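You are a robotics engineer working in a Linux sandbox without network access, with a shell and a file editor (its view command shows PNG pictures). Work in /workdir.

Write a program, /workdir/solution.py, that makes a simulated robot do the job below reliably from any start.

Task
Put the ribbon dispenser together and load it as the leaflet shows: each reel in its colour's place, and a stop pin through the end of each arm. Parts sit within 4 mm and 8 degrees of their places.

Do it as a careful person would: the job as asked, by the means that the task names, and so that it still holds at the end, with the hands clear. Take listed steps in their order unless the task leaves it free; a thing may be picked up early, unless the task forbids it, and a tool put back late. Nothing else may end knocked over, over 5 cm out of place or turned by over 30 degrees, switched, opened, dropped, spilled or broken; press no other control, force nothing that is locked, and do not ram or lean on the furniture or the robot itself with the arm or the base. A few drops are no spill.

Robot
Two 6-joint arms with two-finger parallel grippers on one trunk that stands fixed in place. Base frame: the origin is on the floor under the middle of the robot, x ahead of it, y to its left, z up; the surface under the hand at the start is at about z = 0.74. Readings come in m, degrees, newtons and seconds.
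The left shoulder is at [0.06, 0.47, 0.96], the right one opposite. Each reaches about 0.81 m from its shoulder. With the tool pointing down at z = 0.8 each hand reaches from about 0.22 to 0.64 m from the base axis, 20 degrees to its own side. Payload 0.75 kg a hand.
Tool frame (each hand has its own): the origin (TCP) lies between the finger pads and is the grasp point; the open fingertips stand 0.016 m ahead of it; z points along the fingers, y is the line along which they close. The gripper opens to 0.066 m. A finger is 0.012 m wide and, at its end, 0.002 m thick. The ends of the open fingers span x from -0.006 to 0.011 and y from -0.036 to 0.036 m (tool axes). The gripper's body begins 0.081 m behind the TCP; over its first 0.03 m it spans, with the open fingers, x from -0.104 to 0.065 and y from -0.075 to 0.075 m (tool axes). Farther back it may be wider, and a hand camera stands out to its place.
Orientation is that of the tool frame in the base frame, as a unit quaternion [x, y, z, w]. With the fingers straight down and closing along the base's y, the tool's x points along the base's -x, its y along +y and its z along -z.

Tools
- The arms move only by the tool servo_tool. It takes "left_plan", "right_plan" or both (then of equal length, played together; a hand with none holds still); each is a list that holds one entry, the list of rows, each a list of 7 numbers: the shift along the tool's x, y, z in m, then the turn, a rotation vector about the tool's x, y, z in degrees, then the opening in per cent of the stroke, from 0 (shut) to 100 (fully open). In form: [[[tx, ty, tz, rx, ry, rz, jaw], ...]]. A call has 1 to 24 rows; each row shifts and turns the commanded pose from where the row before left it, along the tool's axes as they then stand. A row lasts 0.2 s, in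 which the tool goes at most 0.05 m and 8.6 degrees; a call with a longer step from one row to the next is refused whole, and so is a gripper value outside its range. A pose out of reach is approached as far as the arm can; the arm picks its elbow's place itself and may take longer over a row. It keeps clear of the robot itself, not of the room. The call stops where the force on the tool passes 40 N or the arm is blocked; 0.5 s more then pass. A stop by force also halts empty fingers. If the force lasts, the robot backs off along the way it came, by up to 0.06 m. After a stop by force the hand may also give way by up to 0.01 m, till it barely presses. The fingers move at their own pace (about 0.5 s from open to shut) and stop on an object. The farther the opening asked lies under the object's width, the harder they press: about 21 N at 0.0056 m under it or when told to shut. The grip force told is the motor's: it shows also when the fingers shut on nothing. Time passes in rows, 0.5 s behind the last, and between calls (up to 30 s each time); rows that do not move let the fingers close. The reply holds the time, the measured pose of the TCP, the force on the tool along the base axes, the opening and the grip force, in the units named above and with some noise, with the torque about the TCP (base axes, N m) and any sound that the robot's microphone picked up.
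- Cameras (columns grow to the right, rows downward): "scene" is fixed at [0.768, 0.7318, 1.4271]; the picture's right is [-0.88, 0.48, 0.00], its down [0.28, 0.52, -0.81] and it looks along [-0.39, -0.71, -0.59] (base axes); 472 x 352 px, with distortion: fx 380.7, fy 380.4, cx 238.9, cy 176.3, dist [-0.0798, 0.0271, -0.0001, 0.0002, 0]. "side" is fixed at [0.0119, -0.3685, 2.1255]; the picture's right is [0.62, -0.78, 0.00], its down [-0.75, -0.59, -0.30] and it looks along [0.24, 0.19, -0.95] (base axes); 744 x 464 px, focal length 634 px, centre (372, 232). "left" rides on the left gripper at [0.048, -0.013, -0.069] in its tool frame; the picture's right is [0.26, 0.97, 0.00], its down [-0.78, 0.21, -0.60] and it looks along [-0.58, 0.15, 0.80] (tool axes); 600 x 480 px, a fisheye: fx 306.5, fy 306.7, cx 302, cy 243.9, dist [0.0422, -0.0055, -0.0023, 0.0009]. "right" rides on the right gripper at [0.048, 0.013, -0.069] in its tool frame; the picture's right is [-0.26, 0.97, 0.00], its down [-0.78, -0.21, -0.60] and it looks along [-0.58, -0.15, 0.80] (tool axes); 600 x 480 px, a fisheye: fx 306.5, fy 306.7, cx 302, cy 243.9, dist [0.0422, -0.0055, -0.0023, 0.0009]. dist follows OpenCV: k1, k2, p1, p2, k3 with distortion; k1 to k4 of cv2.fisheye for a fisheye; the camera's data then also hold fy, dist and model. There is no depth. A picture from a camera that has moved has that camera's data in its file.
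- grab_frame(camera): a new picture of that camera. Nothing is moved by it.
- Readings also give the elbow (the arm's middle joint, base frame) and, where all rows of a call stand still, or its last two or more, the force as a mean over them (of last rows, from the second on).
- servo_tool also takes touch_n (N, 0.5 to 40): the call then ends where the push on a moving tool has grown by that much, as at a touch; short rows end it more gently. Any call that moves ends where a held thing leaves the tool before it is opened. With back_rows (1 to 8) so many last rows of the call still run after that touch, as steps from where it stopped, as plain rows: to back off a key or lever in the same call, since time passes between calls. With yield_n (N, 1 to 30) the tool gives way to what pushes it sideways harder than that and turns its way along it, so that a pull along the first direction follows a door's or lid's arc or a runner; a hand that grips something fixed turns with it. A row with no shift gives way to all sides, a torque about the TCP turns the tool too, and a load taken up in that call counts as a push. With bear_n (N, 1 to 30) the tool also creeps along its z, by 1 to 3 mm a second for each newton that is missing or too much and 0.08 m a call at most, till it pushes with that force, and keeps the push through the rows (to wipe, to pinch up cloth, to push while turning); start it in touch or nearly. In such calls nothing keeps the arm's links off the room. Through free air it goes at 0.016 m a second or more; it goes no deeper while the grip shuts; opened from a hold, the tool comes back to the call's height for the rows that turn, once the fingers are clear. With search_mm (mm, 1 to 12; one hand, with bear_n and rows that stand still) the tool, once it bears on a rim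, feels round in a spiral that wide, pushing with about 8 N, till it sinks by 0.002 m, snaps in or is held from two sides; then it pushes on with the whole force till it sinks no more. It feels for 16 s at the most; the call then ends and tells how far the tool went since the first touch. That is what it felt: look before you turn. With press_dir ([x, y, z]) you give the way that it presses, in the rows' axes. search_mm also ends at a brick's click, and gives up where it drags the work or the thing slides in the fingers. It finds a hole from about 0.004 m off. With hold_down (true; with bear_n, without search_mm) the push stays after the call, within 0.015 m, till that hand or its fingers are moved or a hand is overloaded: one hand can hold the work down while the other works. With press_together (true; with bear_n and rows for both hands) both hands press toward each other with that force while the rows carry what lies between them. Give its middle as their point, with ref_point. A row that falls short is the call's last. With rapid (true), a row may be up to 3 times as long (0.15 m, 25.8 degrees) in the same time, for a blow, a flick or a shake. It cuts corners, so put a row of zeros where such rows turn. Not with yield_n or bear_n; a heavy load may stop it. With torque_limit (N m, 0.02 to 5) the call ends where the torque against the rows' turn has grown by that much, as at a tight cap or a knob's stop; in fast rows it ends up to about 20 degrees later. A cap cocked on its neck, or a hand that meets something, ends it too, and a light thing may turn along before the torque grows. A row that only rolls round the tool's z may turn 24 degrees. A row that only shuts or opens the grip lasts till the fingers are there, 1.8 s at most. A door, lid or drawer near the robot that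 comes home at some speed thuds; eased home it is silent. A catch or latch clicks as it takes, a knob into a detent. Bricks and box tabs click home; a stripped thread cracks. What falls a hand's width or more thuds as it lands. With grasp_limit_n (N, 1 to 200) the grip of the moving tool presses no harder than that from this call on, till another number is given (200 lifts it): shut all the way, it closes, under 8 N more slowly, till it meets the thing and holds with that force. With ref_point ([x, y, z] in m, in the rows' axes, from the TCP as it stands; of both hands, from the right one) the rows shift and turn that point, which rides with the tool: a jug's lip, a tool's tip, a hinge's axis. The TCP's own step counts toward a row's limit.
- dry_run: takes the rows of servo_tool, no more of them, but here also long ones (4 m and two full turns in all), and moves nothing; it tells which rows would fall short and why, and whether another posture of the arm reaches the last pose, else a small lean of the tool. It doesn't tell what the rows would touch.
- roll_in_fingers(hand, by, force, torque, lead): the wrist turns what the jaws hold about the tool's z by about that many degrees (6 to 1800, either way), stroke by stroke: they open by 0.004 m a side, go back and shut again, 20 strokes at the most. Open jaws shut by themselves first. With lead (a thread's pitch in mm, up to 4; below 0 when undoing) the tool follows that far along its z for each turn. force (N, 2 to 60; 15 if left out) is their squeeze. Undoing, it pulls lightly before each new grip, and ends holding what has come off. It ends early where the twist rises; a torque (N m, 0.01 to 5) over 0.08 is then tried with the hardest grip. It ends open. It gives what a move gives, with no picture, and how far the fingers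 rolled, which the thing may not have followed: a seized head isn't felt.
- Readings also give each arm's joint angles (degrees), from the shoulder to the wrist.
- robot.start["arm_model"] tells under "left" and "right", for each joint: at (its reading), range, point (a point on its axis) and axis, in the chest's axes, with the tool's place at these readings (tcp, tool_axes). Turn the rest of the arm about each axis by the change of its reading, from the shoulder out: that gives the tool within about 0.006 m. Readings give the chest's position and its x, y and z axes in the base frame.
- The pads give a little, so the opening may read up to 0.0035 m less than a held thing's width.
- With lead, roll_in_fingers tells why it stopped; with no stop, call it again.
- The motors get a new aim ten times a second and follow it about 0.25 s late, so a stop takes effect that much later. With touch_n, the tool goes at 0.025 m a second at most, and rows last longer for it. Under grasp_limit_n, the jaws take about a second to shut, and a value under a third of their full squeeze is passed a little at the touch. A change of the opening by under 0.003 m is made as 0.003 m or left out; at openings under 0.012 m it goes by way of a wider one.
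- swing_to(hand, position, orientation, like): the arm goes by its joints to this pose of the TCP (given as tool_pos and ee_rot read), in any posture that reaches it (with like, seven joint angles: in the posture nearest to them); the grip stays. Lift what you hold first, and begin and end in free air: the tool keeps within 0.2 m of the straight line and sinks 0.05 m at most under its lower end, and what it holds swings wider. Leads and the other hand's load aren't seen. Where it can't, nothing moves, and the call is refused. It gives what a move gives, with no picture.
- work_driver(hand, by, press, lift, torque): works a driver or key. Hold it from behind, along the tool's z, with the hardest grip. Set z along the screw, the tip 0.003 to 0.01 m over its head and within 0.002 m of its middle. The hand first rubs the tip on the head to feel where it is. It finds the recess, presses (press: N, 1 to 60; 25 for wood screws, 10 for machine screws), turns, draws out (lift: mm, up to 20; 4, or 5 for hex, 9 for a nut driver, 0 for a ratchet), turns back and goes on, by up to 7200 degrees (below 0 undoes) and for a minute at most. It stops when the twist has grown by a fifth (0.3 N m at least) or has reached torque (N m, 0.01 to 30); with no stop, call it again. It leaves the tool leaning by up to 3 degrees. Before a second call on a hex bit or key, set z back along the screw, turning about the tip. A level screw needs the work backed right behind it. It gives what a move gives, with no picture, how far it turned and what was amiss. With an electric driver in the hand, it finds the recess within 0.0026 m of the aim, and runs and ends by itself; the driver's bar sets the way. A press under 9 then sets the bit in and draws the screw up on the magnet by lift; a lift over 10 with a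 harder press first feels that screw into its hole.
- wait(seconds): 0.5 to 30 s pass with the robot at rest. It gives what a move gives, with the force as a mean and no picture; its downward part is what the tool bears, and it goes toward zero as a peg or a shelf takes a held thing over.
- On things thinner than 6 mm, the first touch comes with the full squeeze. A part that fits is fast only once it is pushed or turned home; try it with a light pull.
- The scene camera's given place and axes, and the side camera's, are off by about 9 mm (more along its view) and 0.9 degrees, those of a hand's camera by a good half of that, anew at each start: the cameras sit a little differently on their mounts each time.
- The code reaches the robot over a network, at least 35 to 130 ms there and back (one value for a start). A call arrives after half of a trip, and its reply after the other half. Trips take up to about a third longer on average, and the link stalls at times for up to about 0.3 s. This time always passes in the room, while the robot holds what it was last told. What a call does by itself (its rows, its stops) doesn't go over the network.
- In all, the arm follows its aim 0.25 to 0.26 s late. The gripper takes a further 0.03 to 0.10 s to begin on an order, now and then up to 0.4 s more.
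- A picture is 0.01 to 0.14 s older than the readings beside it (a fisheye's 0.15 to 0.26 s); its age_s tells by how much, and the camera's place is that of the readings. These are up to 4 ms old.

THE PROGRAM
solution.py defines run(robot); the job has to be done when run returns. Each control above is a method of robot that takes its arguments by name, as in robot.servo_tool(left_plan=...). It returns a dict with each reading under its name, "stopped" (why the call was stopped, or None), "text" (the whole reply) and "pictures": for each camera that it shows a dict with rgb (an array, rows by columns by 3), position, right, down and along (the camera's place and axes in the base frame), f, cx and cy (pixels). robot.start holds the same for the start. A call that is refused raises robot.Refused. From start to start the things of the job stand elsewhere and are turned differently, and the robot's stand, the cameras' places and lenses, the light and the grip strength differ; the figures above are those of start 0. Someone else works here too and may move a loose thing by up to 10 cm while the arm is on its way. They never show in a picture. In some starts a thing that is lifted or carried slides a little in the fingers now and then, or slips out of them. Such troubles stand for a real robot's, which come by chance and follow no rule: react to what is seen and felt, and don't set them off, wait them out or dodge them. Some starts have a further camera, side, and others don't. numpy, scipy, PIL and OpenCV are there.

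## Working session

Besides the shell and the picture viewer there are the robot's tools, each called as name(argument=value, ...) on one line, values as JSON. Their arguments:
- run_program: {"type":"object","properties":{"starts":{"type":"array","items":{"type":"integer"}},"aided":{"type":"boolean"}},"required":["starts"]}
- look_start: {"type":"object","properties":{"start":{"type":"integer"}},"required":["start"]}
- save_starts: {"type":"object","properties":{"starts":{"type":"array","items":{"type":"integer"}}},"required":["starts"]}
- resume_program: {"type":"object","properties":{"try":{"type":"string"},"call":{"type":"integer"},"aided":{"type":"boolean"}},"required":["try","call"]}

Start 0 reads:
time: 0.0
left_tool_pos: [0.3312, 0.1244, 0.9955]
left_ee_rot: [0.002, 1.0, 0.008, -0.006]
left_contact_force: [0.3, -0.3, 0.5]
left_ft_torque: [0.02, 0.03, 0.04]
left_gripper_width: 0.0659
left_gripper_force: 0.0
left_joint angles: [51.9, 17.2, 0.0, 79.3, 0.1, 84.7, 51.6]
left_elbow: [0.15, 0.3559, 1.2291]
right_tool_pos: [0.3198, -0.15, 1.0619]
right_ee_rot: [-0.003, 1.0, -0.009, -0.007]
right_contact_force: [-0.2, -0.2, 0.2]
right_ft_torque: [0.01, -0.02, 0.02]
right_gripper_width: 0.0659
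right_gripper_force: 0.0
right_joint angles: [50.9, 11.2, 0.0, 75.1, 0.0, 94.9, 50.6]
right_elbow: [0.1341, -0.3792, 1.243]
chest position: [0.0001, -0.0001, 0.9599]
chest axes: [[1.0, 0.0004, 0.0], [-0.0004, 1.0, 0.0], [0.0, 0.0, 1.0]]
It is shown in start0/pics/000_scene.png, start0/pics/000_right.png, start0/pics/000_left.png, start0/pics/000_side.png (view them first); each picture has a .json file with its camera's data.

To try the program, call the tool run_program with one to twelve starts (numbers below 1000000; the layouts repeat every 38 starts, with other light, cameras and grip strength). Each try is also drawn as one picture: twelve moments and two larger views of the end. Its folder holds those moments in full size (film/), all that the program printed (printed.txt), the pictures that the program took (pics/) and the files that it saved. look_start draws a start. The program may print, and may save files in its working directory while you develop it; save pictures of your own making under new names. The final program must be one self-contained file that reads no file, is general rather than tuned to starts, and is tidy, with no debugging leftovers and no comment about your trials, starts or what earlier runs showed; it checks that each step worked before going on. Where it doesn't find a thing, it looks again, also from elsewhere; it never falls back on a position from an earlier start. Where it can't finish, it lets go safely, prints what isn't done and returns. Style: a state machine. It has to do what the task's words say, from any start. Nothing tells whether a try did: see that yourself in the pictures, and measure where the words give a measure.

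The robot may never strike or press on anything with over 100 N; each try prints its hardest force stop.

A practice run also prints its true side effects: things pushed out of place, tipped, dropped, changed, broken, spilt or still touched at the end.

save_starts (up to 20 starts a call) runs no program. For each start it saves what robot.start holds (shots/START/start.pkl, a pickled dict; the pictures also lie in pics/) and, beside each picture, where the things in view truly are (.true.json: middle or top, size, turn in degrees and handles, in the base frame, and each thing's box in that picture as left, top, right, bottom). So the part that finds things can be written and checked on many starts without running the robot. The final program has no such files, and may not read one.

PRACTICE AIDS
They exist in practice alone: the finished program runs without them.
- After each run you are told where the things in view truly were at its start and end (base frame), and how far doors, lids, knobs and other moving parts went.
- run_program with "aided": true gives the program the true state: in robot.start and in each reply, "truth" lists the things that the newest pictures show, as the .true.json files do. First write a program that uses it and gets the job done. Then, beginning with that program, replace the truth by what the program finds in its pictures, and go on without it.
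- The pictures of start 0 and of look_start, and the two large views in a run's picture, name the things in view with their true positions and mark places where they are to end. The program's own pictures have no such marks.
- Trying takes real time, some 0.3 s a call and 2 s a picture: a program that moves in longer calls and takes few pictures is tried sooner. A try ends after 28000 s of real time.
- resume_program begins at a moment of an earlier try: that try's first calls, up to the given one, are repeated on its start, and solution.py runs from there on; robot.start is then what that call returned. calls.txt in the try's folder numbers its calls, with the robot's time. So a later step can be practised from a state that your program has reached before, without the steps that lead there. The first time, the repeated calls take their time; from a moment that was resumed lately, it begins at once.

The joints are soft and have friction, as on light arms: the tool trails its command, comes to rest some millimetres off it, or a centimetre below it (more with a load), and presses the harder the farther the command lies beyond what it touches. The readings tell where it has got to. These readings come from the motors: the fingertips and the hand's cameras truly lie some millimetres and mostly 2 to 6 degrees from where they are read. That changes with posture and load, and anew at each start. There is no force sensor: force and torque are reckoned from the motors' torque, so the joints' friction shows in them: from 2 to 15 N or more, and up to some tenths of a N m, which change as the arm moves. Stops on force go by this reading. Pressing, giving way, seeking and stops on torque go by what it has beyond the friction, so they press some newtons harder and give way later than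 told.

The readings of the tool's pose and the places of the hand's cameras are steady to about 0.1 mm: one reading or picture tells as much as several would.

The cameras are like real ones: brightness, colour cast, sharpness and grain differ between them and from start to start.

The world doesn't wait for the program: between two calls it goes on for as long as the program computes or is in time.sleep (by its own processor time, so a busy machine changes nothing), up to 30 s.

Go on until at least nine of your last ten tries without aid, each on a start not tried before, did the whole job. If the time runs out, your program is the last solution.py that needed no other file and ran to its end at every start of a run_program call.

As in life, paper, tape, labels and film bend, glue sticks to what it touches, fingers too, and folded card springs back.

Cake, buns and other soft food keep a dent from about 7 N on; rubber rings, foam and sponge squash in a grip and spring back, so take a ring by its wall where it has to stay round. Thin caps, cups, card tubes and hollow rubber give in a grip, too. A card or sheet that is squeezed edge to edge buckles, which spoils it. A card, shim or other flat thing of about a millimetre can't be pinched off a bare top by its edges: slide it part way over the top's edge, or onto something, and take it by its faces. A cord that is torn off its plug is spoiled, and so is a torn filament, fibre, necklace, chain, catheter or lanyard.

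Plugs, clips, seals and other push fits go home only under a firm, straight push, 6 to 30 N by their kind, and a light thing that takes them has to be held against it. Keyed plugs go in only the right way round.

```bash
cd /workdir; ls -laR . | head -60; cat start0/pics/*.json; nproc; free -g; python3 -V; python3 -c "import cv2, numpy, scipy; print(cv2.__version__, numpy.__version__, scipy.__version__)"
```

```text
.:
total 16
drwxr-xr-x  4 agent agent 4096 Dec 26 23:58 .
drwxr-xr-x 22 root  root  4096 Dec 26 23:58 ..
drwxr-xr-x  2 agent agent 4096 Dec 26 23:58 pics
drwxr-xr-x  3 agent agent 4096 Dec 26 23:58 start0

./pics:
total 8
drwxr-xr-x 2 agent agent 4096 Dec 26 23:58 .
drwxr-xr-x 4 agent agent 4096 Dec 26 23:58 ..

./start0:
total 12
drwxr-xr-x 3 agent agent 4096 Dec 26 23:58 .
drwxr-xr-x 4 agent agent 4096 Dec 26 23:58 ..
drwxr-xr-x 2 agent agent 4096 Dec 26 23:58 pics

./start0/pics:
total 1532
drwxr-xr-x 2 agent agent   4096 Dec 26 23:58 .
drwxr-xr-x 3 agent agent   4096 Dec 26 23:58 ..
-rw-r--r-- 1 agent agent    273 Jan  1  1970 000_left.json
-rw-r--r-- 1 agent agent 419769 Jan  1  1970 000_left.png
-rw-r--r-- 1 agent agent    276 Jan  1  1970 000_right.json
-rw-r--r-- 1 agent agent 364484 Jan  1  1970 000_right.png
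-rw-r--r-- 1 agent agent    275 Jan  1  1970 000_scene.json
-rw-r--r-- 1 agent agent 282233 Jan  1  1970 000_scene.png
-rw-r--r-- 1 agent agent    197 Jan  1  1970 000_side.json
-rw-r--r-- 1 agent agent 473316 Jan  1  1970 000_side.png
{"position": [0.2843, 0.1107, 1.0665], "right": [-0.2531, 0.9672, 0.0187], "down": [0.7839, 0.1938, 0.5899], "along": [0.567, 0.164, -0.8073], "f": 306.5, "cx": 302.0, "cy": 243.9, "fy": 306.7, "dist": [0.0422, -0.0055, -0.0023, 0.0009], "model": "fisheye", "age_s": 0.209}{"position": [0.2719, -0.1367, 1.1311], "right": [0.251, 0.9678, -0.0191], "down": [0.7847, -0.1919, 0.5895], "along": [0.5669, -0.1629, -0.8075], "f": 306.5, "cx": 302.0, "cy": 243.9, "fy": 306.7, "dist": [0.0422, -0.0055, -0.0023, 0.0009], "model": "fisheye", "age_s": 0.19}{"position": [0.768, 0.7318, 1.4271], "right": [-0.8771, 0.4803, 0.0], "down": [0.2843, 0.5192, -0.806], "along": [-0.3871, -0.7069, -0.5919], "f": 380.7, "cx": 238.9, "cy": 176.3, "fy": 380.4, "dist": [-0.0798, 0.0271, -0.0001, 0.0002, 0], "model": "radial", "age_s": 0.063}{"position": [0.0119, -0.3685, 2.1255], "right": [0.6199, -0.7847, 0.0], "down": [-0.7482, -0.591, -0.3017], "along": [0.2367, 0.187, -0.9534], "f": 634.0, "cx": 372.0, "cy": 232.0, "age_s": 0.088}2
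               total        used        free      shared  buff/cache   available
Mem:               3           0           3           0           0           3
Swap:              0           0           0
Python 3.13.15
4.12.0 2.3.5 1.16.1
```

View /workdir/start0/pics/000_scene.png

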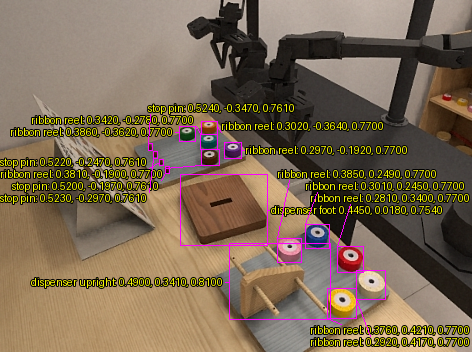

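View /workdir/start0/pics/000_right.png

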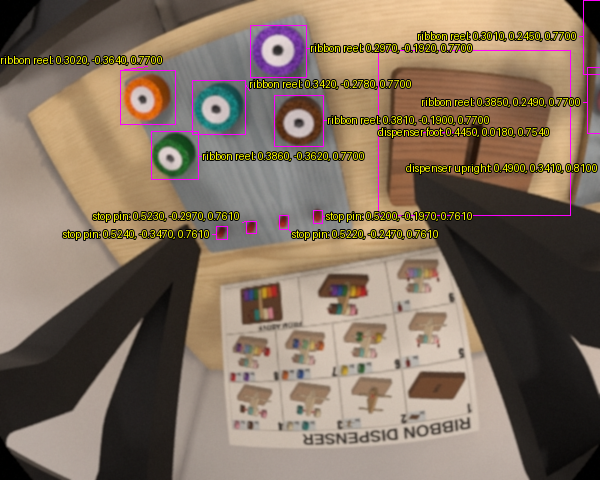

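View /workdir/start0/pics/000_left.png

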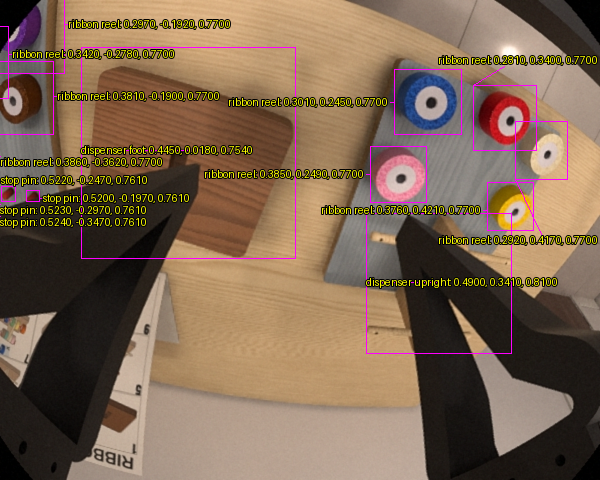

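View /workdir/start0/pics/000_side.png

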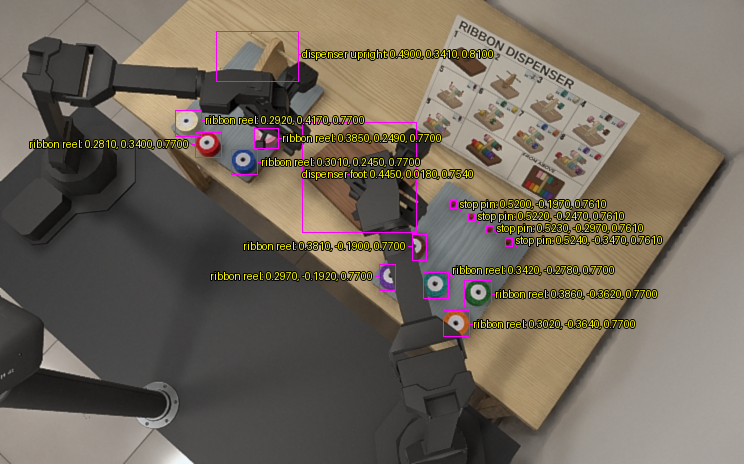

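save_starts(starts=[0,1,2,3,4,5,6,7,8,9,10,11,12,13,14,15,16,17,18,19])

```text
shots/0: start.pkl, pics/000_scene.true.json, pics/000_right.true.json, pics/000_left.true.json, pics/000_side.true.json
shots/1: start.pkl, pics/000_scene.true.json, pics/000_right.true.json, pics/000_left.true.json, pics/000_side.true.json
shots/2: start.pkl, pics/000_scene.true.json, pics/000_right.true.json, pics/000_left.true.json, pics/000_side.true.json
shots/3: start.pkl, pics/000_scene.true.json, pics/000_right.true.json, pics/000_left.true.json, pics/000_side.true.json
shots/4: start.pkl, pics/000_scene.true.json, pics/000_right.true.json, pics/000_left.true.json, pics/000_side.true.json
shots/5: start.pkl, pics/000_scene.true.json, pics/000_right.true.json, pics/000_left.true.json, pics/000_side.true.json
shots/6: start.pkl, pics/000_scene.true.json, pics/000_right.true.json, pics/000_left.true.json, pics/000_side.true.json
shots/7: start.pkl, pics/000_scene.true.json, pics/000_right.true.json, pics/000_left.true.json, pics/000_side.true.json
shots/8: start.pkl, pics/000_scene.true.json, pics/000_right.true.json, pics/000_left.true.json, pics/000_side.true.json
shots/9: start.pkl, pics/000_scene.true.json, pics/000_right.true.json, pics/000_left.true.json, pics/000_side.true.json
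shots/10: start.pkl, pics/000_scene.true.json, pics/000_right.true.json, pics/000_left.true.json, pics/000_side.true.json
shots/11: start.pkl, pics/000_scene.true.json, pics/000_right.true.json, pics/000_left.true.json, pics/000_side.true.json
shots/12: start.pkl, pics/000_scene.true.json, pics/000_right.true.json, pics/000_left.true.json, pics/000_side.true.json
shots/13: start.pkl, pics/000_scene.true.json, pics/000_right.true.json, pics/000_left.true.json, pics/000_side.true.json
shots/14: start.pkl, pics/000_scene.true.json, pics/000_right.true.json, pics/000_left.true.json, pics/000_side.true.json
shots/15: start.pkl, pics/000_scene.true.json, pics/000_right.true.json, pics/000_left.true.json, pics/000_side.true.json
shots/16: start.pkl, pics/000_scene.true.json, pics/000_right.true.json, pics/000_left.true.json, pics/000_side.true.json
shots/17: start.pkl, pics/000_scene.true.json, pics/000_right.true.json, pics/000_left.true.json, pics/000_side.true.json
shots/18: start.pkl, pics/000_scene.true.json, pics/000_right.true.json, pics/000_left.true.json, pics/000_side.true.json
shots/19: start.pkl, pics/000_scene.true.json, pics/000_right.true.json, pics/000_left.true.json, pics/000_side.true.json
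```

```bash
cd /workdir; ls -R shots | head -40; for f in shots/0/*.true.json shots/0/pics/*.true.json; do echo $f; cat $f; echo; done 2>/dev/null | head -c 9000
```

```text
shots:
0
1
10
11
12
13
14
15
16
17
18
19
2
3
4
5
6
7
8
9

shots/0:
pics
start.pkl

shots/0/pics:
000_left.json
000_left.png
000_left.true.json
000_right.json
000_right.png
000_right.true.json
000_scene.json
000_scene.png
000_scene.true.json
000_side.json
000_side.png
000_side.true.json

shots/0/*.true.json

shots/0/pics/000_left.true.json
{"time_s": 0.0, "things": [{"name": "dispenser foot", "centre": [0.445, 0.018, 0.754], "size": [0.21, 0.18, 0.028], "yaw": 83.0, "tilt": 0, "foot_top_z": [0.74, 0.768], "box": [81, 47, 295, 258]}, {"name": "dispenser upright", "centre": [0.49, 0.341, 0.81], "size": [0.208, 0.144, 0.132], "yaw": -87.0, "tilt": 0, "foot_top_z": [0.744, 0.876], "box": [366, 213, 511, 353]}, {"name": "ribbon reel", "centre": [0.376, 0.421, 0.77], "size": [0.053, 0.053, 0.025], "yaw": -87.0, "tilt": 0, "foot_top_z": [0.758, 0.783], "box": [487, 182, 533, 230]}, {"name": "ribbon reel", "centre": [0.302, -0.364, 0.77], "size": [0.053, 0.053, 0.025], "yaw": -89.0, "tilt": 0, "foot_top_z": [0.758, 0.783]}, {"name": "ribbon reel", "centre": [0.281, 0.34, 0.77], "size": [0.053, 0.053, 0.025], "yaw": -27.0, "tilt": 0, "foot_top_z": [0.758, 0.783], "box": [473, 85, 536, 150]}, {"name": "ribbon reel", "centre": [0.386, -0.362, 0.77], "size": [0.053, 0.053, 0.025], "yaw": -89.0, "tilt": 0, "foot_top_z": [0.758, 0.783], "box": [-45, 96, -39, 114]}, {"name": "ribbon reel", "centre": [0.301, 0.245, 0.77], "size": [0.053, 0.053, 0.025], "yaw": -87.0, "tilt": 0, "foot_top_z": [0.758, 0.783], "box": [394, 69, 461, 134]}, {"name": "ribbon reel", "centre": [0.297, -0.192, 0.77], "size": [0.053, 0.053, 0.025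], "yaw": -89.0, "tilt": 0, "foot_top_z": [0.758, 0.783], "box": [-26, -27, 64, 73]}, {"name": "ribbon reel", "centre": [0.292, 0.417, 0.77], "size": [0.053, 0.053, 0.025], "yaw": -87.0, "tilt": 0, "foot_top_z": [0.758, 0.783], "box": [515, 121, 567, 179]}, {"name": "ribbon reel", "centre": [0.385, 0.249, 0.77], "size": [0.053, 0.053, 0.025], "yaw": -87.0, "tilt": 0, "foot_top_z": [0.758, 0.783], "box": [370, 146, 426, 202]}, {"name": "ribbon reel", "centre": [0.342, -0.278, 0.77], "size": [0.053, 0.053, 0.025], "yaw": -95.0, "tilt": 0, "foot_top_z": [0.758, 0.783], "box": [-41, 26, 8, 98]}, {"name": "ribbon reel", "centre": [0.381, -0.19, 0.77], "size": [0.053, 0.053, 0.025], "yaw": -89.0, "tilt": 0, "foot_top_z": [0.758, 0.783], "box": [-12, 61, 53, 134]}, {"name": "stop pin", "centre": [0.52, -0.197, 0.761], "size": [0.012, 0.012, 0.032], "yaw": -89.0, "tilt": 0, "foot_top_z": [0.744, 0.777], "box": [26, 190, 39, 201]}, {"name": "stop pin", "centre": [0.522, -0.247, 0.761], "size": [0.012, 0.012, 0.032], "yaw": -89.0, "tilt": 0, "foot_top_z": [0.744, 0.777], "box": [1, 186, 15, 201]}, {"name": "stop pin", "centre": [0.523, -0.297, 0.761], "size": [0.012, 0.012, 0.032], "yaw": -89.0, "tilt": 0, "foot_top_z": [0.744, 0.777], "box": [-20, 182, -7, 196]}, {"name": "stop pin", "centre": [0.524, -0.347, 0.761], "size": [0.012, 0.012, 0.032], "yaw": -89.0, "tilt": 0, "foot_top_z": [0.744, 0.777], "box": [-38, 179, -26, 193]}]}
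shots/0/pics/000_right.true.json
{"time_s": 0.0, "things": [{"name": "dispenser foot", "centre": [0.445, 0.018, 0.754], "size": [0.21, 0.18, 0.028], "yaw": 83.0, "tilt": 0, "foot_top_z": [0.74, 0.768], "box": [378, 50, 570, 215]}, {"name": "dispenser upright", "centre": [0.49, 0.341, 0.81], "size": [0.208, 0.144, 0.132], "yaw": -87.0, "tilt": 0, "foot_top_z": [0.744, 0.876], "box": [606, 105, 664, 231]}, {"name": "ribbon reel", "centre": [0.376, 0.421, 0.77], "size": [0.053, 0.053, 0.025], "yaw": -87.0, "tilt": 0, "foot_top_z": [0.758, 0.783]}, {"name": "ribbon reel", "centre": [0.302, -0.364, 0.77], "size": [0.053, 0.053, 0.025], "yaw": -89.0, "tilt": 0, "foot_top_z": [0.758, 0.783], "box": [120, 70, 175, 124]}, {"name": "ribbon reel", "centre": [0.281, 0.34, 0.77], "size": [0.053, 0.053, 0.025], "yaw": -27.0, "tilt": 0, "foot_top_z": [0.758, 0.783]}, {"name": "ribbon reel", "centre": [0.386, -0.362, 0.77], "size": [0.053, 0.053, 0.025], "yaw": -89.0, "tilt": 0, "foot_top_z": [0.758, 0.783], "box": [151, 131, 198, 179]}, {"name": "ribbon reel", "centre": [0.301, 0.245, 0.77], "size": [0.053, 0.053, 0.025], "yaw": -87.0, "tilt": 0, "foot_top_z": [0.758, 0.783], "box": [583, 0, 638, 74]}, {"name": "ribbon reel", "centre": [0.297, -0.192, 0.77], "size": [0.053, 0.053, 0.025], "yaw": -89.0, "tilt": 0, "foot_top_z": [0.758, 0.783], "box": [250, 25, 306, 77]}, {"name": "ribbon reel", "centre": [0.292, 0.417, 0.77], "size": [0.053, 0.053, 0.025], "yaw": -87.0, "tilt": 0, "foot_top_z": [0.758, 0.783]}, {"name": "ribbon reel", "centre": [0.385, 0.249, 0.77], "size": [0.053, 0.053, 0.025], "yaw": -87.0, "tilt": 0, "foot_top_z": [0.758, 0.783], "box": [587, 67, 642, 133]}, {"name": "ribbon reel", "centre": [0.342, -0.278, 0.77], "size": [0.053, 0.053, 0.025], "yaw": -95.0, "tilt":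 0, "foot_top_z": [0.758, 0.783], "box": [192, 80, 245, 134]}, {"name": "ribbon reel", "centre": [0.381, -0.19, 0.77], "size": [0.053, 0.053, 0.025], "yaw": -89.0, "tilt": 0, "foot_top_z": [0.758, 0.783], "box": [274, 95, 323, 146]}, {"name": "stop pin", "centre": [0.52, -0.197, 0.761], "size": [0.012, 0.012, 0.032], "yaw": -89.0, "tilt": 0, "foot_top_z": [0.744, 0.777], "box": [313, 210, 322, 223]}, {"name": "stop pin", "centre": [0.522, -0.247, 0.761], "size": [0.012, 0.012, 0.032], "yaw": -89.0, "tilt": 0, "foot_top_z": [0.744, 0.777], "box": [279, 215, 288, 229]}, {"name": "stop pin", "centre": [0.523, -0.297, 0.761], "size": [0.012, 0.012, 0.032], "yaw": -89.0, "tilt": 0, "foot_top_z": [0.744, 0.777], "box": [246, 221, 256, 233]}, {"name": "stop pin", "centre": [0.524, -0.347, 0.761], "size": [0.012, 0.012, 0.032], "yaw": -89.0, "tilt": 0, "foot_top_z": [0.744, 0.777], "box": [216, 226, 227, 239]}]}
shots/0/pics/000_scene.true.json
{"time_s": 0.0, "things": [{"name": "dispenser foot", "centre": [0.445, 0.018, 0.754], "size": [0.21, 0.18, 0.028], "yaw": 83.0, "tilt": 0, "foot_top_z": [0.74, 0.768], "box": [180, 174, 267, 245]}, {"name": "dispenser upright", "centre": [0.49, 0.341, 0.81], "size": [0.208, 0.144, 0.132], "yaw": -87.0, "tilt": 0, "foot_top_z": [0.744, 0.876], "box": [229, 243, 330, 319]}, {"name": "ribbon reel", "centre": [0.376, 0.421, 0.77], "size": [0.053, 0.053, 0.025], "yaw": -87.0, "tilt": 0, "foot_top_z": [0.758, 0.783], "box": [327, 288, 356, 318]}, {"name": "ribbon reel", "centre": [0.302, -0.364, 0.77], "size": [0.053, 0.053, 0.025], "yaw": -89.0, "tilt": 0, "foot_top_z": [0.758, 0.783], "box": [201, 121, 217, 134]}, {"name": "ribbon reel", "centre": [0.281, 0.34, 0.77], "size": [0.053, 0.053, 0.025], "yaw": -27.0, "tilt": 0, "foot_top_z": [0.758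, 0.783], "box": [337, 246, 363, 272]}, {"name": "ribbon reel", "centre": [0.386, -0.362, 0.77], "size": [0.053, 0.053, 0.025], "yaw": -89.0, "tilt": 0, "foot_top_z": [0.758, 0.783], "box": [179, 126, 195, 141]}, {"name": "ribbon reel", "centre": [0.301, 0.245, 0.77], "size": [0.053, 0.053, 0.025], "yaw": -87.0, "tilt": 0, "foot_top_z": [0.758, 0.783], "box": [305, 224, 329, 248]}, {"name": "ribbon reel", "centre": [0.297, -0.192, 0.77], "size": [0.053, 0.053, 0.025], "yaw": -89.0, "tilt": 0, "foot_top_z": [0.758, 0.783], "box": [224, 142, 241, 158]}, {"name": "ribbon reel", "centre": [0.292, 0.417, 0.77], "size": [0.053, 0.053, 0.025], "yaw": -87.0, "tilt": 0, "foot_top_z": [0.758, 0.783], "box": [356, 270, 385, 299]}, {"name": "ribbon reel", "centre": [0.385, 0.249, 0.77], "size": [0.053, 0.053, 0.025], "yaw": -87.0, "tilt": 0, "foot_top_z": [0.758, 0.783], "box": [277, 238, 301, 262]}, {"name": "ribbon reel", "centre": [0.342, -0.278, 0.77], "size": [0.053, 0.053, 0.025], "yaw": -95.0, "tilt": 0, "foot_top_z": [0.758, 0.783], "box": [200, 134, 217, 149]}, {"name": "ribbon reel", "centre": [0.381, -0.19, 0.77], "size": [0.053, 0.053, 0.025], "yaw": -89.0, "tilt": 0, "foot_top_z": [0.758, 0.783], "box": [201, 149, 219, 165]}, {"name": "stop pin", "centre": [0.52, -0.197, 0.761], "size": [0.012, 0.012, 0.032], "yaw": -89.0, "tilt": 0, "foot_top_z": [0.744, 0.777], "box": [165, 166, 169, 173]}, {"name": "stop pin", "centre": [0.522, -0.247, 0.761], "size": [0.012, 0.012, 0.032], "yaw": -89.0, "tilt": 0, "foot_top_z": [0.744, 0.777], "box": [159, 159, 163, 165]}, {"name": "stop pin", "centre": [0.523, -0.297, 0.761], "size": [0.012, 0.012, 0.032], "yaw": -89.0, "tilt": 0, "foot_top_z": [0.744, 0.777], "box": [153, 151, 157, 158]}, {"name": "stop pin", "centre": [0.524, -0.347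, 0.761], "size": [0.012, 0.012, 0.032], "yaw": -89.0, "tilt": 0, "foot_top_z": [0.744, 0.777], "box": [148, 143, 152, 150]}]}
shots/0/pics/000_side.true.json
{"time_s": 0.0, "things": [{"name": "dispenser foot", "centre": [0.445, 0.018, 0.754], "size": [0.21, 0.18, 0.028], "yaw": 83.0, "tilt": 0, "foot_top_z": [0.74, 0.768], "box": [302, 122, 416, 232]}, {"name": "dispenser upright", "centre": [0.49, 0.341, 0.81], "size": [0.208, 0.144, 0.132], "yaw": -87.0, "tilt": 0, "foot_top_z": [0.744, 0.876], "box": [216, 31, 298, 81]}, {"name": "ribbon reel", "centre": [0.376, 0.421, 0.77], "size": [0.053, 0.053, 0.025], "yaw": -87.0, "tilt": 0, "foot_top_z": [0.758, 0.783]}, {"name": "ribbon reel", "centre": [0.302, -0.364, 0.77], "size": [0.053, 0.053, 0.025], "yaw": -89.0, "tilt": 0, "foot_top_z": [
```

save_starts(starts=[20,21,22,23,24,25,26,27,28,29,30,31,32,33,34,35,36,37])

```text
shots/20: start.pkl, pics/000_scene.true.json, pics/000_right.true.json, pics/000_left.true.json, pics/000_side.true.json
shots/21: start.pkl, pics/000_scene.true.json, pics/000_right.true.json, pics/000_left.true.json, pics/000_side.true.json
shots/22: start.pkl, pics/000_scene.true.json, pics/000_right.true.json, pics/000_left.true.json, pics/000_side.true.json
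shots/23: start.pkl, pics/000_scene.true.json, pics/000_right.true.json, pics/000_left.true.json, pics/000_side.true.json
shots/24: start.pkl, pics/000_scene.true.json, pics/000_right.true.json, pics/000_left.true.json, pics/000_side.true.json
shots/25: start.pkl, pics/000_scene.true.json, pics/000_right.true.json, pics/000_left.true.json, pics/000_side.true.json
shots/26: start.pkl, pics/000_scene.true.json, pics/000_right.true.json, pics/000_left.true.json, pics/000_side.true.json
shots/27: start.pkl, pics/000_scene.true.json, pics/000_right.true.json, pics/000_left.true.json, pics/000_side.true.json
shots/28: start.pkl, pics/000_scene.true.json, pics/000_right.true.json, pics/000_left.true.json, pics/000_side.true.json
shots/29: start.pkl, pics/000_scene.true.json, pics/000_right.true.json, pics/000_left.true.json, pics/000_side.true.json
shots/30: start.pkl, pics/000_scene.true.json, pics/000_right.true.json, pics/000_left.true.json, pics/000_side.true.json
shots/31: start.pkl, pics/000_scene.true.json, pics/000_right.true.json, pics/000_left.true.json, pics/000_side.true.json
shots/32: start.pkl, pics/000_scene.true.json, pics/000_right.true.json, pics/000_left.true.json, pics/000_side.true.json
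shots/33: start.pkl, pics/000_scene.true.json, pics/000_right.true.json, pics/000_left.true.json, pics/000_side.true.json
shots/34: start.pkl, pics/000_scene.true.json, pics/000_right.true.json, pics/000_left.true.json, pics/000_side.true.json
shots/35: start.pkl, pics/000_scene.true.json, pics/000_right.true.json, pics/000_left.true.json, pics/000_side.true.json
shots/36: start.pkl, pics/000_scene.true.json, pics/000_right.true.json, pics/000_left.true.json, pics/000_side.true.json
shots/37: start.pkl, pics/000_scene.true.json, pics/000_right.true.json, pics/000_left.true.json, pics/000_side.true.json
```

```bash
cd /workdir; mkdir -p v; cat > t0.py <<'E'
import pickle, json, numpy as np, glob
s=pickle.load(open('shots/0/start.pkl','rb'))
for k,v in s.items():
    if k=='pictures':
        for c,p in v.items(): print(c,{a:(b.shape if a=='rgb' else b) for a,b in p.items()})
    else: print(k,repr(v))
for i in range(38):
    th={}
    for f in glob.glob(f'shots/{i}/pics/*.true.json'):
        for t in json.load(open(f))['things']:
            th[(t['name'],tuple(t['centre']))]=t
    th=list(th.values())
    def g(n): return [t for t in th if t['name']==n]
    f=g('dispenser foot')[0];u=g('dispenser upright')
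    u=u[0] if u else None
    print(i,len(glob.glob(f'shots/{i}/pics/*.png')),'foot',f['centre'],f['size'],f['yaw'],'up',u and (u['centre'],u['size'],u['yaw'],u['tilt']),len(g('ribbon reel')),{tuple(t['size']) for t in g('ribbon reel')},len(g('stop pin')),{t['name'] for t in th}-{'dispenser foot','dispenser upright','ribbon reel','stop pin'})
E
python3 t0.py
```

```text
stopped None
text 'time: 0.0\nleft_tool_pos: [0.3312, 0.1244, 0.9955]\nleft_ee_rot: [0.002, 1.0, 0.008, -0.006]\nleft_contact_force: [0.3, -0.3, 0.5]\nleft_ft_torque: [0.02, 0.03, 0.04]\nleft_gripper_width: 0.0659\nleft_gripper_force: 0.0\nleft_joint angles: [51.9, 17.2, 0.0, 79.3, 0.1, 84.7, 51.6]\nleft_elbow: [0.15, 0.3559, 1.2291]\nright_tool_pos: [0.3198, -0.15, 1.0619]\nright_ee_rot: [-0.003, 1.0, -0.009, -0.007]\nright_contact_force: [-0.2, -0.2, 0.2]\nright_ft_torque: [0.01, -0.02, 0.02]\nright_gripper_width: 0.0659\nright_gripper_force: 0.0\nright_joint angles: [50.9, 11.2, 0.0, 75.1, 0.0, 94.9, 50.6]\nright_elbow: [0.1341, -0.3792, 1.243]\nchest position: [0.0001, -0.0001, 0.9599]\nchest axes: [[1.0, 0.0004, 0.0], [-0.0004, 1.0, 0.0], [0.0, 0.0, 1.0]]'
time 0.0
left_tool_pos [0.3312, 0.1244, 0.9955]
left_ee_rot [0.002, 1.0, 0.008, -0.006]
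left_contact_force [0.3, -0.3, 0.5]
left_ft_torque [0.02, 0.03, 0.04]
left_gripper_width 0.0659
left_gripper_force 0.0
left_joint angles [51.9, 17.2, 0.0, 79.3, 0.1, 84.7, 51.6]
left_elbow [0.15, 0.3559, 1.2291]
right_tool_pos [0.3198, -0.15, 1.0619]
right_ee_rot [-0.003, 1.0, -0.009, -0.007]
right_contact_force [-0.2, -0.2, 0.2]
right_ft_torque [0.01, -0.02, 0.02]
right_gripper_width 0.0659
right_gripper_force 0.0
right_joint angles [50.9, 11.2, 0.0, 75.1, 0.0, 94.9, 50.6]
right_elbow [0.1341, -0.3792, 1.243]
chest position [0.0001, -0.0001, 0.9599]
chest axes [[1.0, 0.0004, 0.0], [-0.0004, 1.0, 0.0], [0.0, 0.0, 1.0]]
scene {'position': array([0.768 , 0.7318, 1.4271]), 'right': array([-0.8771,  0.4803,  0.    ]), 'down': array([ 0.2843,  0.5192, -0.806 ]), 'along': array([-0.3871, -0.7069, -0.5919]), 'f': 380.7, 'cx': 238.9, 'cy': 176.3, 'fy': 380.4, 'dist': array([-0.0798,  0.0271, -0.0001,  0.0002,  0.    ]), 'model': 'radial', 'age_s': 0.063, 'rgb': (352, 472, 3)}
right {'position': array([ 0.2719, -0.1367,  1.1311]), 'right': array([ 0.251 ,  0.9678, -0.0191]), 'down': array([ 0.7847, -0.1919,  0.5895]), 'along': array([ 0.5669, -0.1629, -0.8075]), 'f': 306.5, 'cx': 302.0, 'cy': 243.9, 'fy': 306.7, 'dist': array([ 0.0422, -0.0055, -0.0023,  0.0009]), 'model': 'fisheye', 'age_s': 0.19, 'rgb': (480, 600, 3)}
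left {'position': array([0.2843, 0.1107, 1.0665]), 'right': array([-0.2531,  0.9672,  0.0187]), 'down': array([0.7839, 0.1938, 0.5899]), 'along': array([ 0.567 ,  0.164 , -0.8073]), 'f': 306.5, 'cx': 302.0, 'cy': 243.9, 'fy': 306.7, 'dist': array([ 0.0422, -0.0055, -0.0023,  0.0009]), 'model': 'fisheye', 'age_s': 0.209, 'rgb': (480, 600, 3)}
side {'position': array([ 0.0119, -0.3685,  2.1255]), 'right': array([ 0.6199, -0.7847,  0.    ]), 'down': array([-0.7482, -0.591 , -0.3017]), 'along': array([ 0.2367,  0.187 , -0.9534]), 'f': 634.0, 'cx': 372.0, 'cy': 232.0, 'age_s': 0.088, 'rgb': (464, 744, 3)}
arm_model {'left': {'at': [51.86, 17.16, 0.0, 79.33, 0.05, 84.71, 51.61], 'range': [[-175.0, 175.0], [-104.0, 70.0], [0.0, 0.0], [2.0, 178.0], [-175.0, 175.0], [-105.0, 126.0], [-175.0, 175.0]], 'point': [[0.06, 0.47, -0.048], [0.06, 0.47, 0.0], [0.06, 0.47, 0.0], [0.1498, 0.3556, 0.2691], [0.2725, 0.1994, 0.2465], [0.3339, 0.1212, 0.2352], [0.3325, 0.1229, 0.1305]], 'axis': [[0.0, 0.0, -1.0], [0.7865, 0.6176, 0.0], [0.0, 0.0, 0.0], [0.7865, 0.6176, 0.0], [-0.6136, 0.7815, 0.1129], [0.7864, 0.6177, -0.0009], [0.0136, -0.0159, 0.9998]], 'slides': [False, False, False, False, False, False, False], 'tcp': [0.3312, 0.1244, 0.0355], 'tool_axes': [[-0.9999, 0.0034, 0.0129], [0.0036, 0.9999, 0.0158], [-0.0128, 0.0159, -0.9998]]}, 'right': {'at': [50.91, 11.23, 0.0, 75.14, 0.02, 94.88, 50.61], 'range': [[-175.0, 175.0], [-104.0, 70.0], [0.0, 0.0], [2.0, 178.0], [-175.0, 175.0], [-105.0, 126.0], [-175.0, 175.0]], 'point': [[0.06, -0.47, -0.0481], [0.06, -0.47, 0.0], [0.06, -0.47, 0.0], [0.1337, -0.3793, 0.2827], [0.2595, -0.2244, 0.2953], [0.3225, -0.1469, 0.3016], [0.321, -0.1487, 0.1969]], 'axis': [[0.0, 0.0, 1.0], [-0.7762, 0.6305, 0.0], [0.0, 0.0, 0.0], [-0.7762, 0.6305, 0.0], [0.6293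, 0.7746, 0.0632], [-0.7762, 0.6305, 0.0004], [-0.0141, -0.0167, -0.9998]], 'slides': [False, False, False, False, False, False, False], 'tcp': [0.3197, -0.1503, 0.1019], 'tool_axes': [[-0.9999, -0.0043, 0.0133], [-0.0045, 0.9999, -0.0167], [-0.0133, -0.0167, -0.9998]]}}
0 4 foot [0.445, 0.018, 0.754] [0.21, 0.18, 0.028] 83.0 up ([0.49, 0.341, 0.81], [0.208, 0.144, 0.132], -87.0, 0) 10 {(0.053, 0.053, 0.025)} 4 set()
1 4 foot [0.46, 0.015, 0.754] [0.21, 0.18, 0.028] -108.0 up ([0.509, 0.349, 0.81], [0.208, 0.144, 0.132], -95.0, 0) 10 {(0.053, 0.053, 0.025)} 4 set()
2 4 foot [0.453, -0.035, 0.754] [0.21, 0.18, 0.028] 10.0 up ([0.622, 0.309, 0.806], [0.208, 0.144, 0.132], -24.0, 0) 10 {(0.053, 0.053, 0.025)} 4 set()
3 4 foot [0.454, 0.007, 0.754] [0.21, 0.18, 0.028] -118.0 up ([0.502, 0.342, 0.81], [0.208, 0.144, 0.132], -90.0, 0) 10 {(0.053, 0.053, 0.025)} 4 set()
4 4 foot [0.489, -0.058, 0.754] [0.21, 0.18, 0.028] -10.0 up ([0.541, 0.263, 0.81], [0.208, 0.144, 0.132], -87.0, 0) 10 {(0.053, 0.053, 0.025)} 4 set()
5 4 foot [0.457, 0.02, 0.754] [0.21, 0.18, 0.028] -118.0 up ([0.615, 0.334, 0.806], [0.208, 0.144, 0.132], -159.0, 0) 10 {(0.053, 0.053, 0.025)} 4 set()
6 4 foot [0.557, -0.001, 0.754] [0.21, 0.18, 0.028] -171.0 up ([0.507, 0.279, 0.81], [0.208, 0.144, 0.132], -90.0, 0) 10 {(0.053, 0.053, 0.025)} 4 set()
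7 4 foot [0.457, 0.042, 0.754] [0.21, 0.18, 0.028] -167.0 up ([0.493, 0.36, 0.81], [0.208, 0.144, 0.132], -91.0, 0) 10 {(0.053, 0.053, 0.025)} 4 set()
8 4 foot [0.566, -0.017, 0.754] [0.21, 0.18, 0.028] -85.0 up ([0.695, 0.274, 0.806], [0.208, 0.144, 0.132], 156.0, 0) 10 {(0.053, 0.053, 0.025)} 4 set()
9 4 foot [0.439, 0.035, 0.754] [0.21, 0.18, 0.028] 161.0 up ([0.489, 0.306, 0.81], [0.208, 0.144, 0.132], -87.0, 0) 10 {(0.053, 0.053, 0.025)} 4 set()
10 4 foot [0.496, -0.036, 0.754] [0.21, 0.18, 0.028] -97.0 up ([0.671, 0.246, 0.806], [0.208, 0.144, 0.132], -152.0, 0) 10 {(0.053, 0.053, 0.025)} 4 set()
11 4 foot [0.468, 0.046, 0.754] [0.21, 0.18, 0.028] -8.0 up ([0.498, 0.348, 0.81], [0.208, 0.144, 0.132], -89.0, 0) 10 {(0.053, 0.053, 0.025)} 4 set()
12 4 foot [0.508, -0.1, 0.754] [0.21, 0.18, 0.028] -59.0 up ([0.542, 0.247, 0.81], [0.208, 0.144, 0.132], -89.0, 0) 10 {(0.053, 0.053, 0.025)} 4 set()
13 4 foot [0.471, 0.067, 0.754] [0.21, 0.18, 0.028] -69.0 up ([0.496, 0.372, 0.81], [0.208, 0.144, 0.132], -91.0, 0) 10 {(0.053, 0.053, 0.025)} 4 set()
14 4 foot [0.482, 0.059, 0.754] [0.21, 0.18, 0.028] -162.0 up ([0.507, 0.321, 0.81], [0.208, 0.144, 0.132], -91.0, 0) 10 {(0.053, 0.053, 0.025)} 4 set()
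15 4 foot [0.447, -0.042, 0.754] [0.21, 0.18, 0.028] 134.0 up ([0.608, 0.298, 0.806], [0.208, 0.144, 0.132], 70.0, 0) 10 {(0.053, 0.053, 0.025)} 4 set()
16 4 foot [0.484, 0.075, 0.754] [0.21, 0.18, 0.028] -180.0 up ([0.589, 0.272, 0.806], [0.208, 0.144, 0.132], -11.0, 0) 10 {(0.053, 0.053, 0.025)} 4 set()
17 4 foot [0.459, 0.014, 0.754] [0.21, 0.18, 0.028] -166.0 up ([0.594, 0.261, 0.806], [0.208, 0.144, 0.132], 172.0, 0) 10 {(0.053, 0.053, 0.025)} 4 set()
18 4 foot [0.444, 0.004, 0.754] [0.21, 0.18, 0.028] 179.0 up ([0.499, 0.347, 0.81], [0.208, 0.144, 0.132], -86.0, 0) 10 {(0.053, 0.053, 0.025)} 4 set()
19 4 foot [0.445, -0.007, 0.754] [0.21, 0.18, 0.028] -171.0 up ([0.63, 0.279, 0.806], [0.208, 0.144, 0.132], 106.0, 0) 10 {(0.053, 0.053, 0.025)} 4 set()
20 4 foot [0.628, 0.1, 0.754] [0.21, 0.18, 0.028] -3.0 up ([0.591, 0.366, 0.81], [0.208, 0.144, 0.132], -83.0, 0) 10 {(0.053, 0.053, 0.025)} 4 set()
21 4 foot [0.455, -0.104, 0.754] [0.21, 0.18, 0.028] -83.0 up ([0.485, 0.247, 0.81], [0.208, 0.144, 0.132], -89.0, 0) 10 {(0.053, 0.053, 0.025)} 4 set()
22 4 foot [0.459, 0.007, 0.754] [0.21, 0.18, 0.028] -84.0 up ([0.624, 0.313, 0.806], [0.208, 0.144, 0.132], 52.0, 0) 10 {(0.053, 0.053, 0.025)} 4 set()
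23 4 foot [0.447, 0.054, 0.754] [0.21, 0.18, 0.028] 79.0 up ([0.501, 0.354, 0.81], [0.208, 0.144, 0.132], -89.0, 0) 10 {(0.053, 0.053, 0.025)} 4 set()
24 4 foot [0.443, -0.006, 0.754] [0.21, 0.18, 0.028] -51.0 up ([0.502, 0.314, 0.81], [0.208, 0.144, 0.132], -87.0, 0) 10 {(0.053, 0.053, 0.025)} 4 set()
25 4 foot [0.442, 0.043, 0.754] [0.21, 0.18, 0.028] 169.0 up ([0.502, 0.346, 0.81], [0.208, 0.144, 0.132], -92.0, 0) 10 {(0.053, 0.053, 0.025)} 3 {'reel and pin board'}
26 4 foot [0.451, -0.062, 0.754] [0.21, 0.18, 0.028] 87.0 up ([0.508, 0.246, 0.81], [0.208, 0.144, 0.132], -83.0, 0) 10 {(0.053, 0.053, 0.025)} 4 set()
27 4 foot [0.451, -0.069, 0.754] [0.21, 0.18, 0.028] -4.0 up ([0.489, 0.256, 0.81], [0.208, 0.144, 0.132], -92.0, 0) 10 {(0.053, 0.053, 0.025)} 3 {'reel and pin board'}
28 4 foot [0.453, -0.003, 0.754] [0.21, 0.18, 0.028] -22.0 up ([0.494, 0.339, 0.81], [0.208, 0.144, 0.132], -90.0, 0) 10 {(0.053, 0.053, 0.025)} 4 set()
29 4 foot [0.495, 0.009, 0.754] [0.21, 0.18, 0.028] 19.0 up ([0.638, 0.332, 0.806], [0.208, 0.144, 0.132], -9.0, 0) 10 {(0.053, 0.053, 0.025)} 4 set()
30 4 foot [0.539, 0.013, 0.754] [0.21, 0.18, 0.028] 105.0 up ([0.599, 0.284, 0.81], [0.208, 0.144, 0.132], -89.0, 0) 10 {(0.053, 0.053, 0.025)} 4 set()
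31 4 foot [0.455, 0.054, 0.754] [0.21, 0.18, 0.028] 17.0 up ([0.494, 0.356, 0.81], [0.208, 0.144, 0.132], -96.0, 0) 10 {(0.053, 0.053, 0.025)} 4 set()
32 4 foot [0.459, -0.039, 0.754] [0.21, 0.18, 0.028] -111.0 up ([0.498, 0.312, 0.81], [0.208, 0.144, 0.132], -94.0, 0) 10 {(0.053, 0.053, 0.025)} 4 set()
33 4 foot [0.45, 0.037, 0.754] [0.21, 0.18, 0.028] 134.0 up ([0.489, 0.341, 0.81], [0.208, 0.144, 0.132], -94.0, 0) 10 {(0.053, 0.053, 0.025)} 4 set()
34 4 foot [0.525, -0.01, 0.754] [0.21, 0.18, 0.028] -174.0 up ([0.49, 0.238, 0.81], [0.208, 0.144, 0.132], -90.0, 0) 10 {(0.053, 0.053, 0.025)} 4 set()
35 4 foot [0.45, -0.06, 0.754] [0.21, 0.18, 0.028] -105.0 up ([0.508, 0.332, 0.81], [0.208, 0.144, 0.132], -85.0, 0) 10 {(0.053, 0.053, 0.025)} 4 set()
36 4 foot [0.49, 0.068, 0.754] [0.21, 0.18, 0.028] 47.0 up ([0.554, 0.381, 0.81], [0.208, 0.144, 0.132], -87.0, 0) 10 {(0.053, 0.053, 0.025)} 4 set()
37 4 foot [0.494, -0.002, 0.754] [0.21, 0.18, 0.028] 68.0 up ([0.551, 0.352, 0.81], [0.208, 0.144, 0.132], -91.0, 0) 10 {(0.053, 0.053, 0.025)} 4 set()
```

```bash
cd /workdir; cat > mont.py <<'E'
import cv2, numpy as np, sys
def mont(files, out, cols=3, scale=1.0, crop=None):
    ims=[]
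    for f in files:
        im=cv2.imread(f) if isinstance(f,str) else f
        if crop: im=im[crop[1]:crop[3],crop[0]:crop[2]]
        im=cv2.resize(im,None,fx=scale,fy=scale,interpolation=cv2.INTER_CUBIC if scale>1 else cv2.INTER_AREA)
        if isinstance(f,str): cv2.putText(im,'/'.join(f.split('/')[-3:]).replace('pics/',''),(3,12),0,0.45,(0,255,255),1)
        ims.append(im)
    h=max(i.shape[0] for i in ims);w=max(i.shape[1] for i in ims)
    rows=(len(ims)+cols-1)//cols
    M=np.zeros((rows*h,cols*w,3),np.uint8)
    for k,i in enumerate(ims):
        M[k//cols*h:k//cols*h+i.shape[0],k%cols*w:k%cols*w+i.shape[1]]=i
    cv2.imwrite(out,M)
if __name__=='__main__':
    mont(sys.argv[4:],sys.argv[1],int(sys.argv[2]),float(sys.argv[3]))
E
python3 mont.py v/a.png 3 0.85 shots/{1,2,4,5,8,10,20,25,27}/pics/000_side.png
python3 - <<'E'
import cv2
im=cv2.imread('/workdir/shots/0/pics/000_right.png')[240:460,200:500]
cv2.imwrite('/workdir/v/b.png',cv2.resize(im[::-1,::-1],None,fx=4,fy=4,interpolation=cv2.INTER_CUBIC))
E
```

```text
(no output)
```

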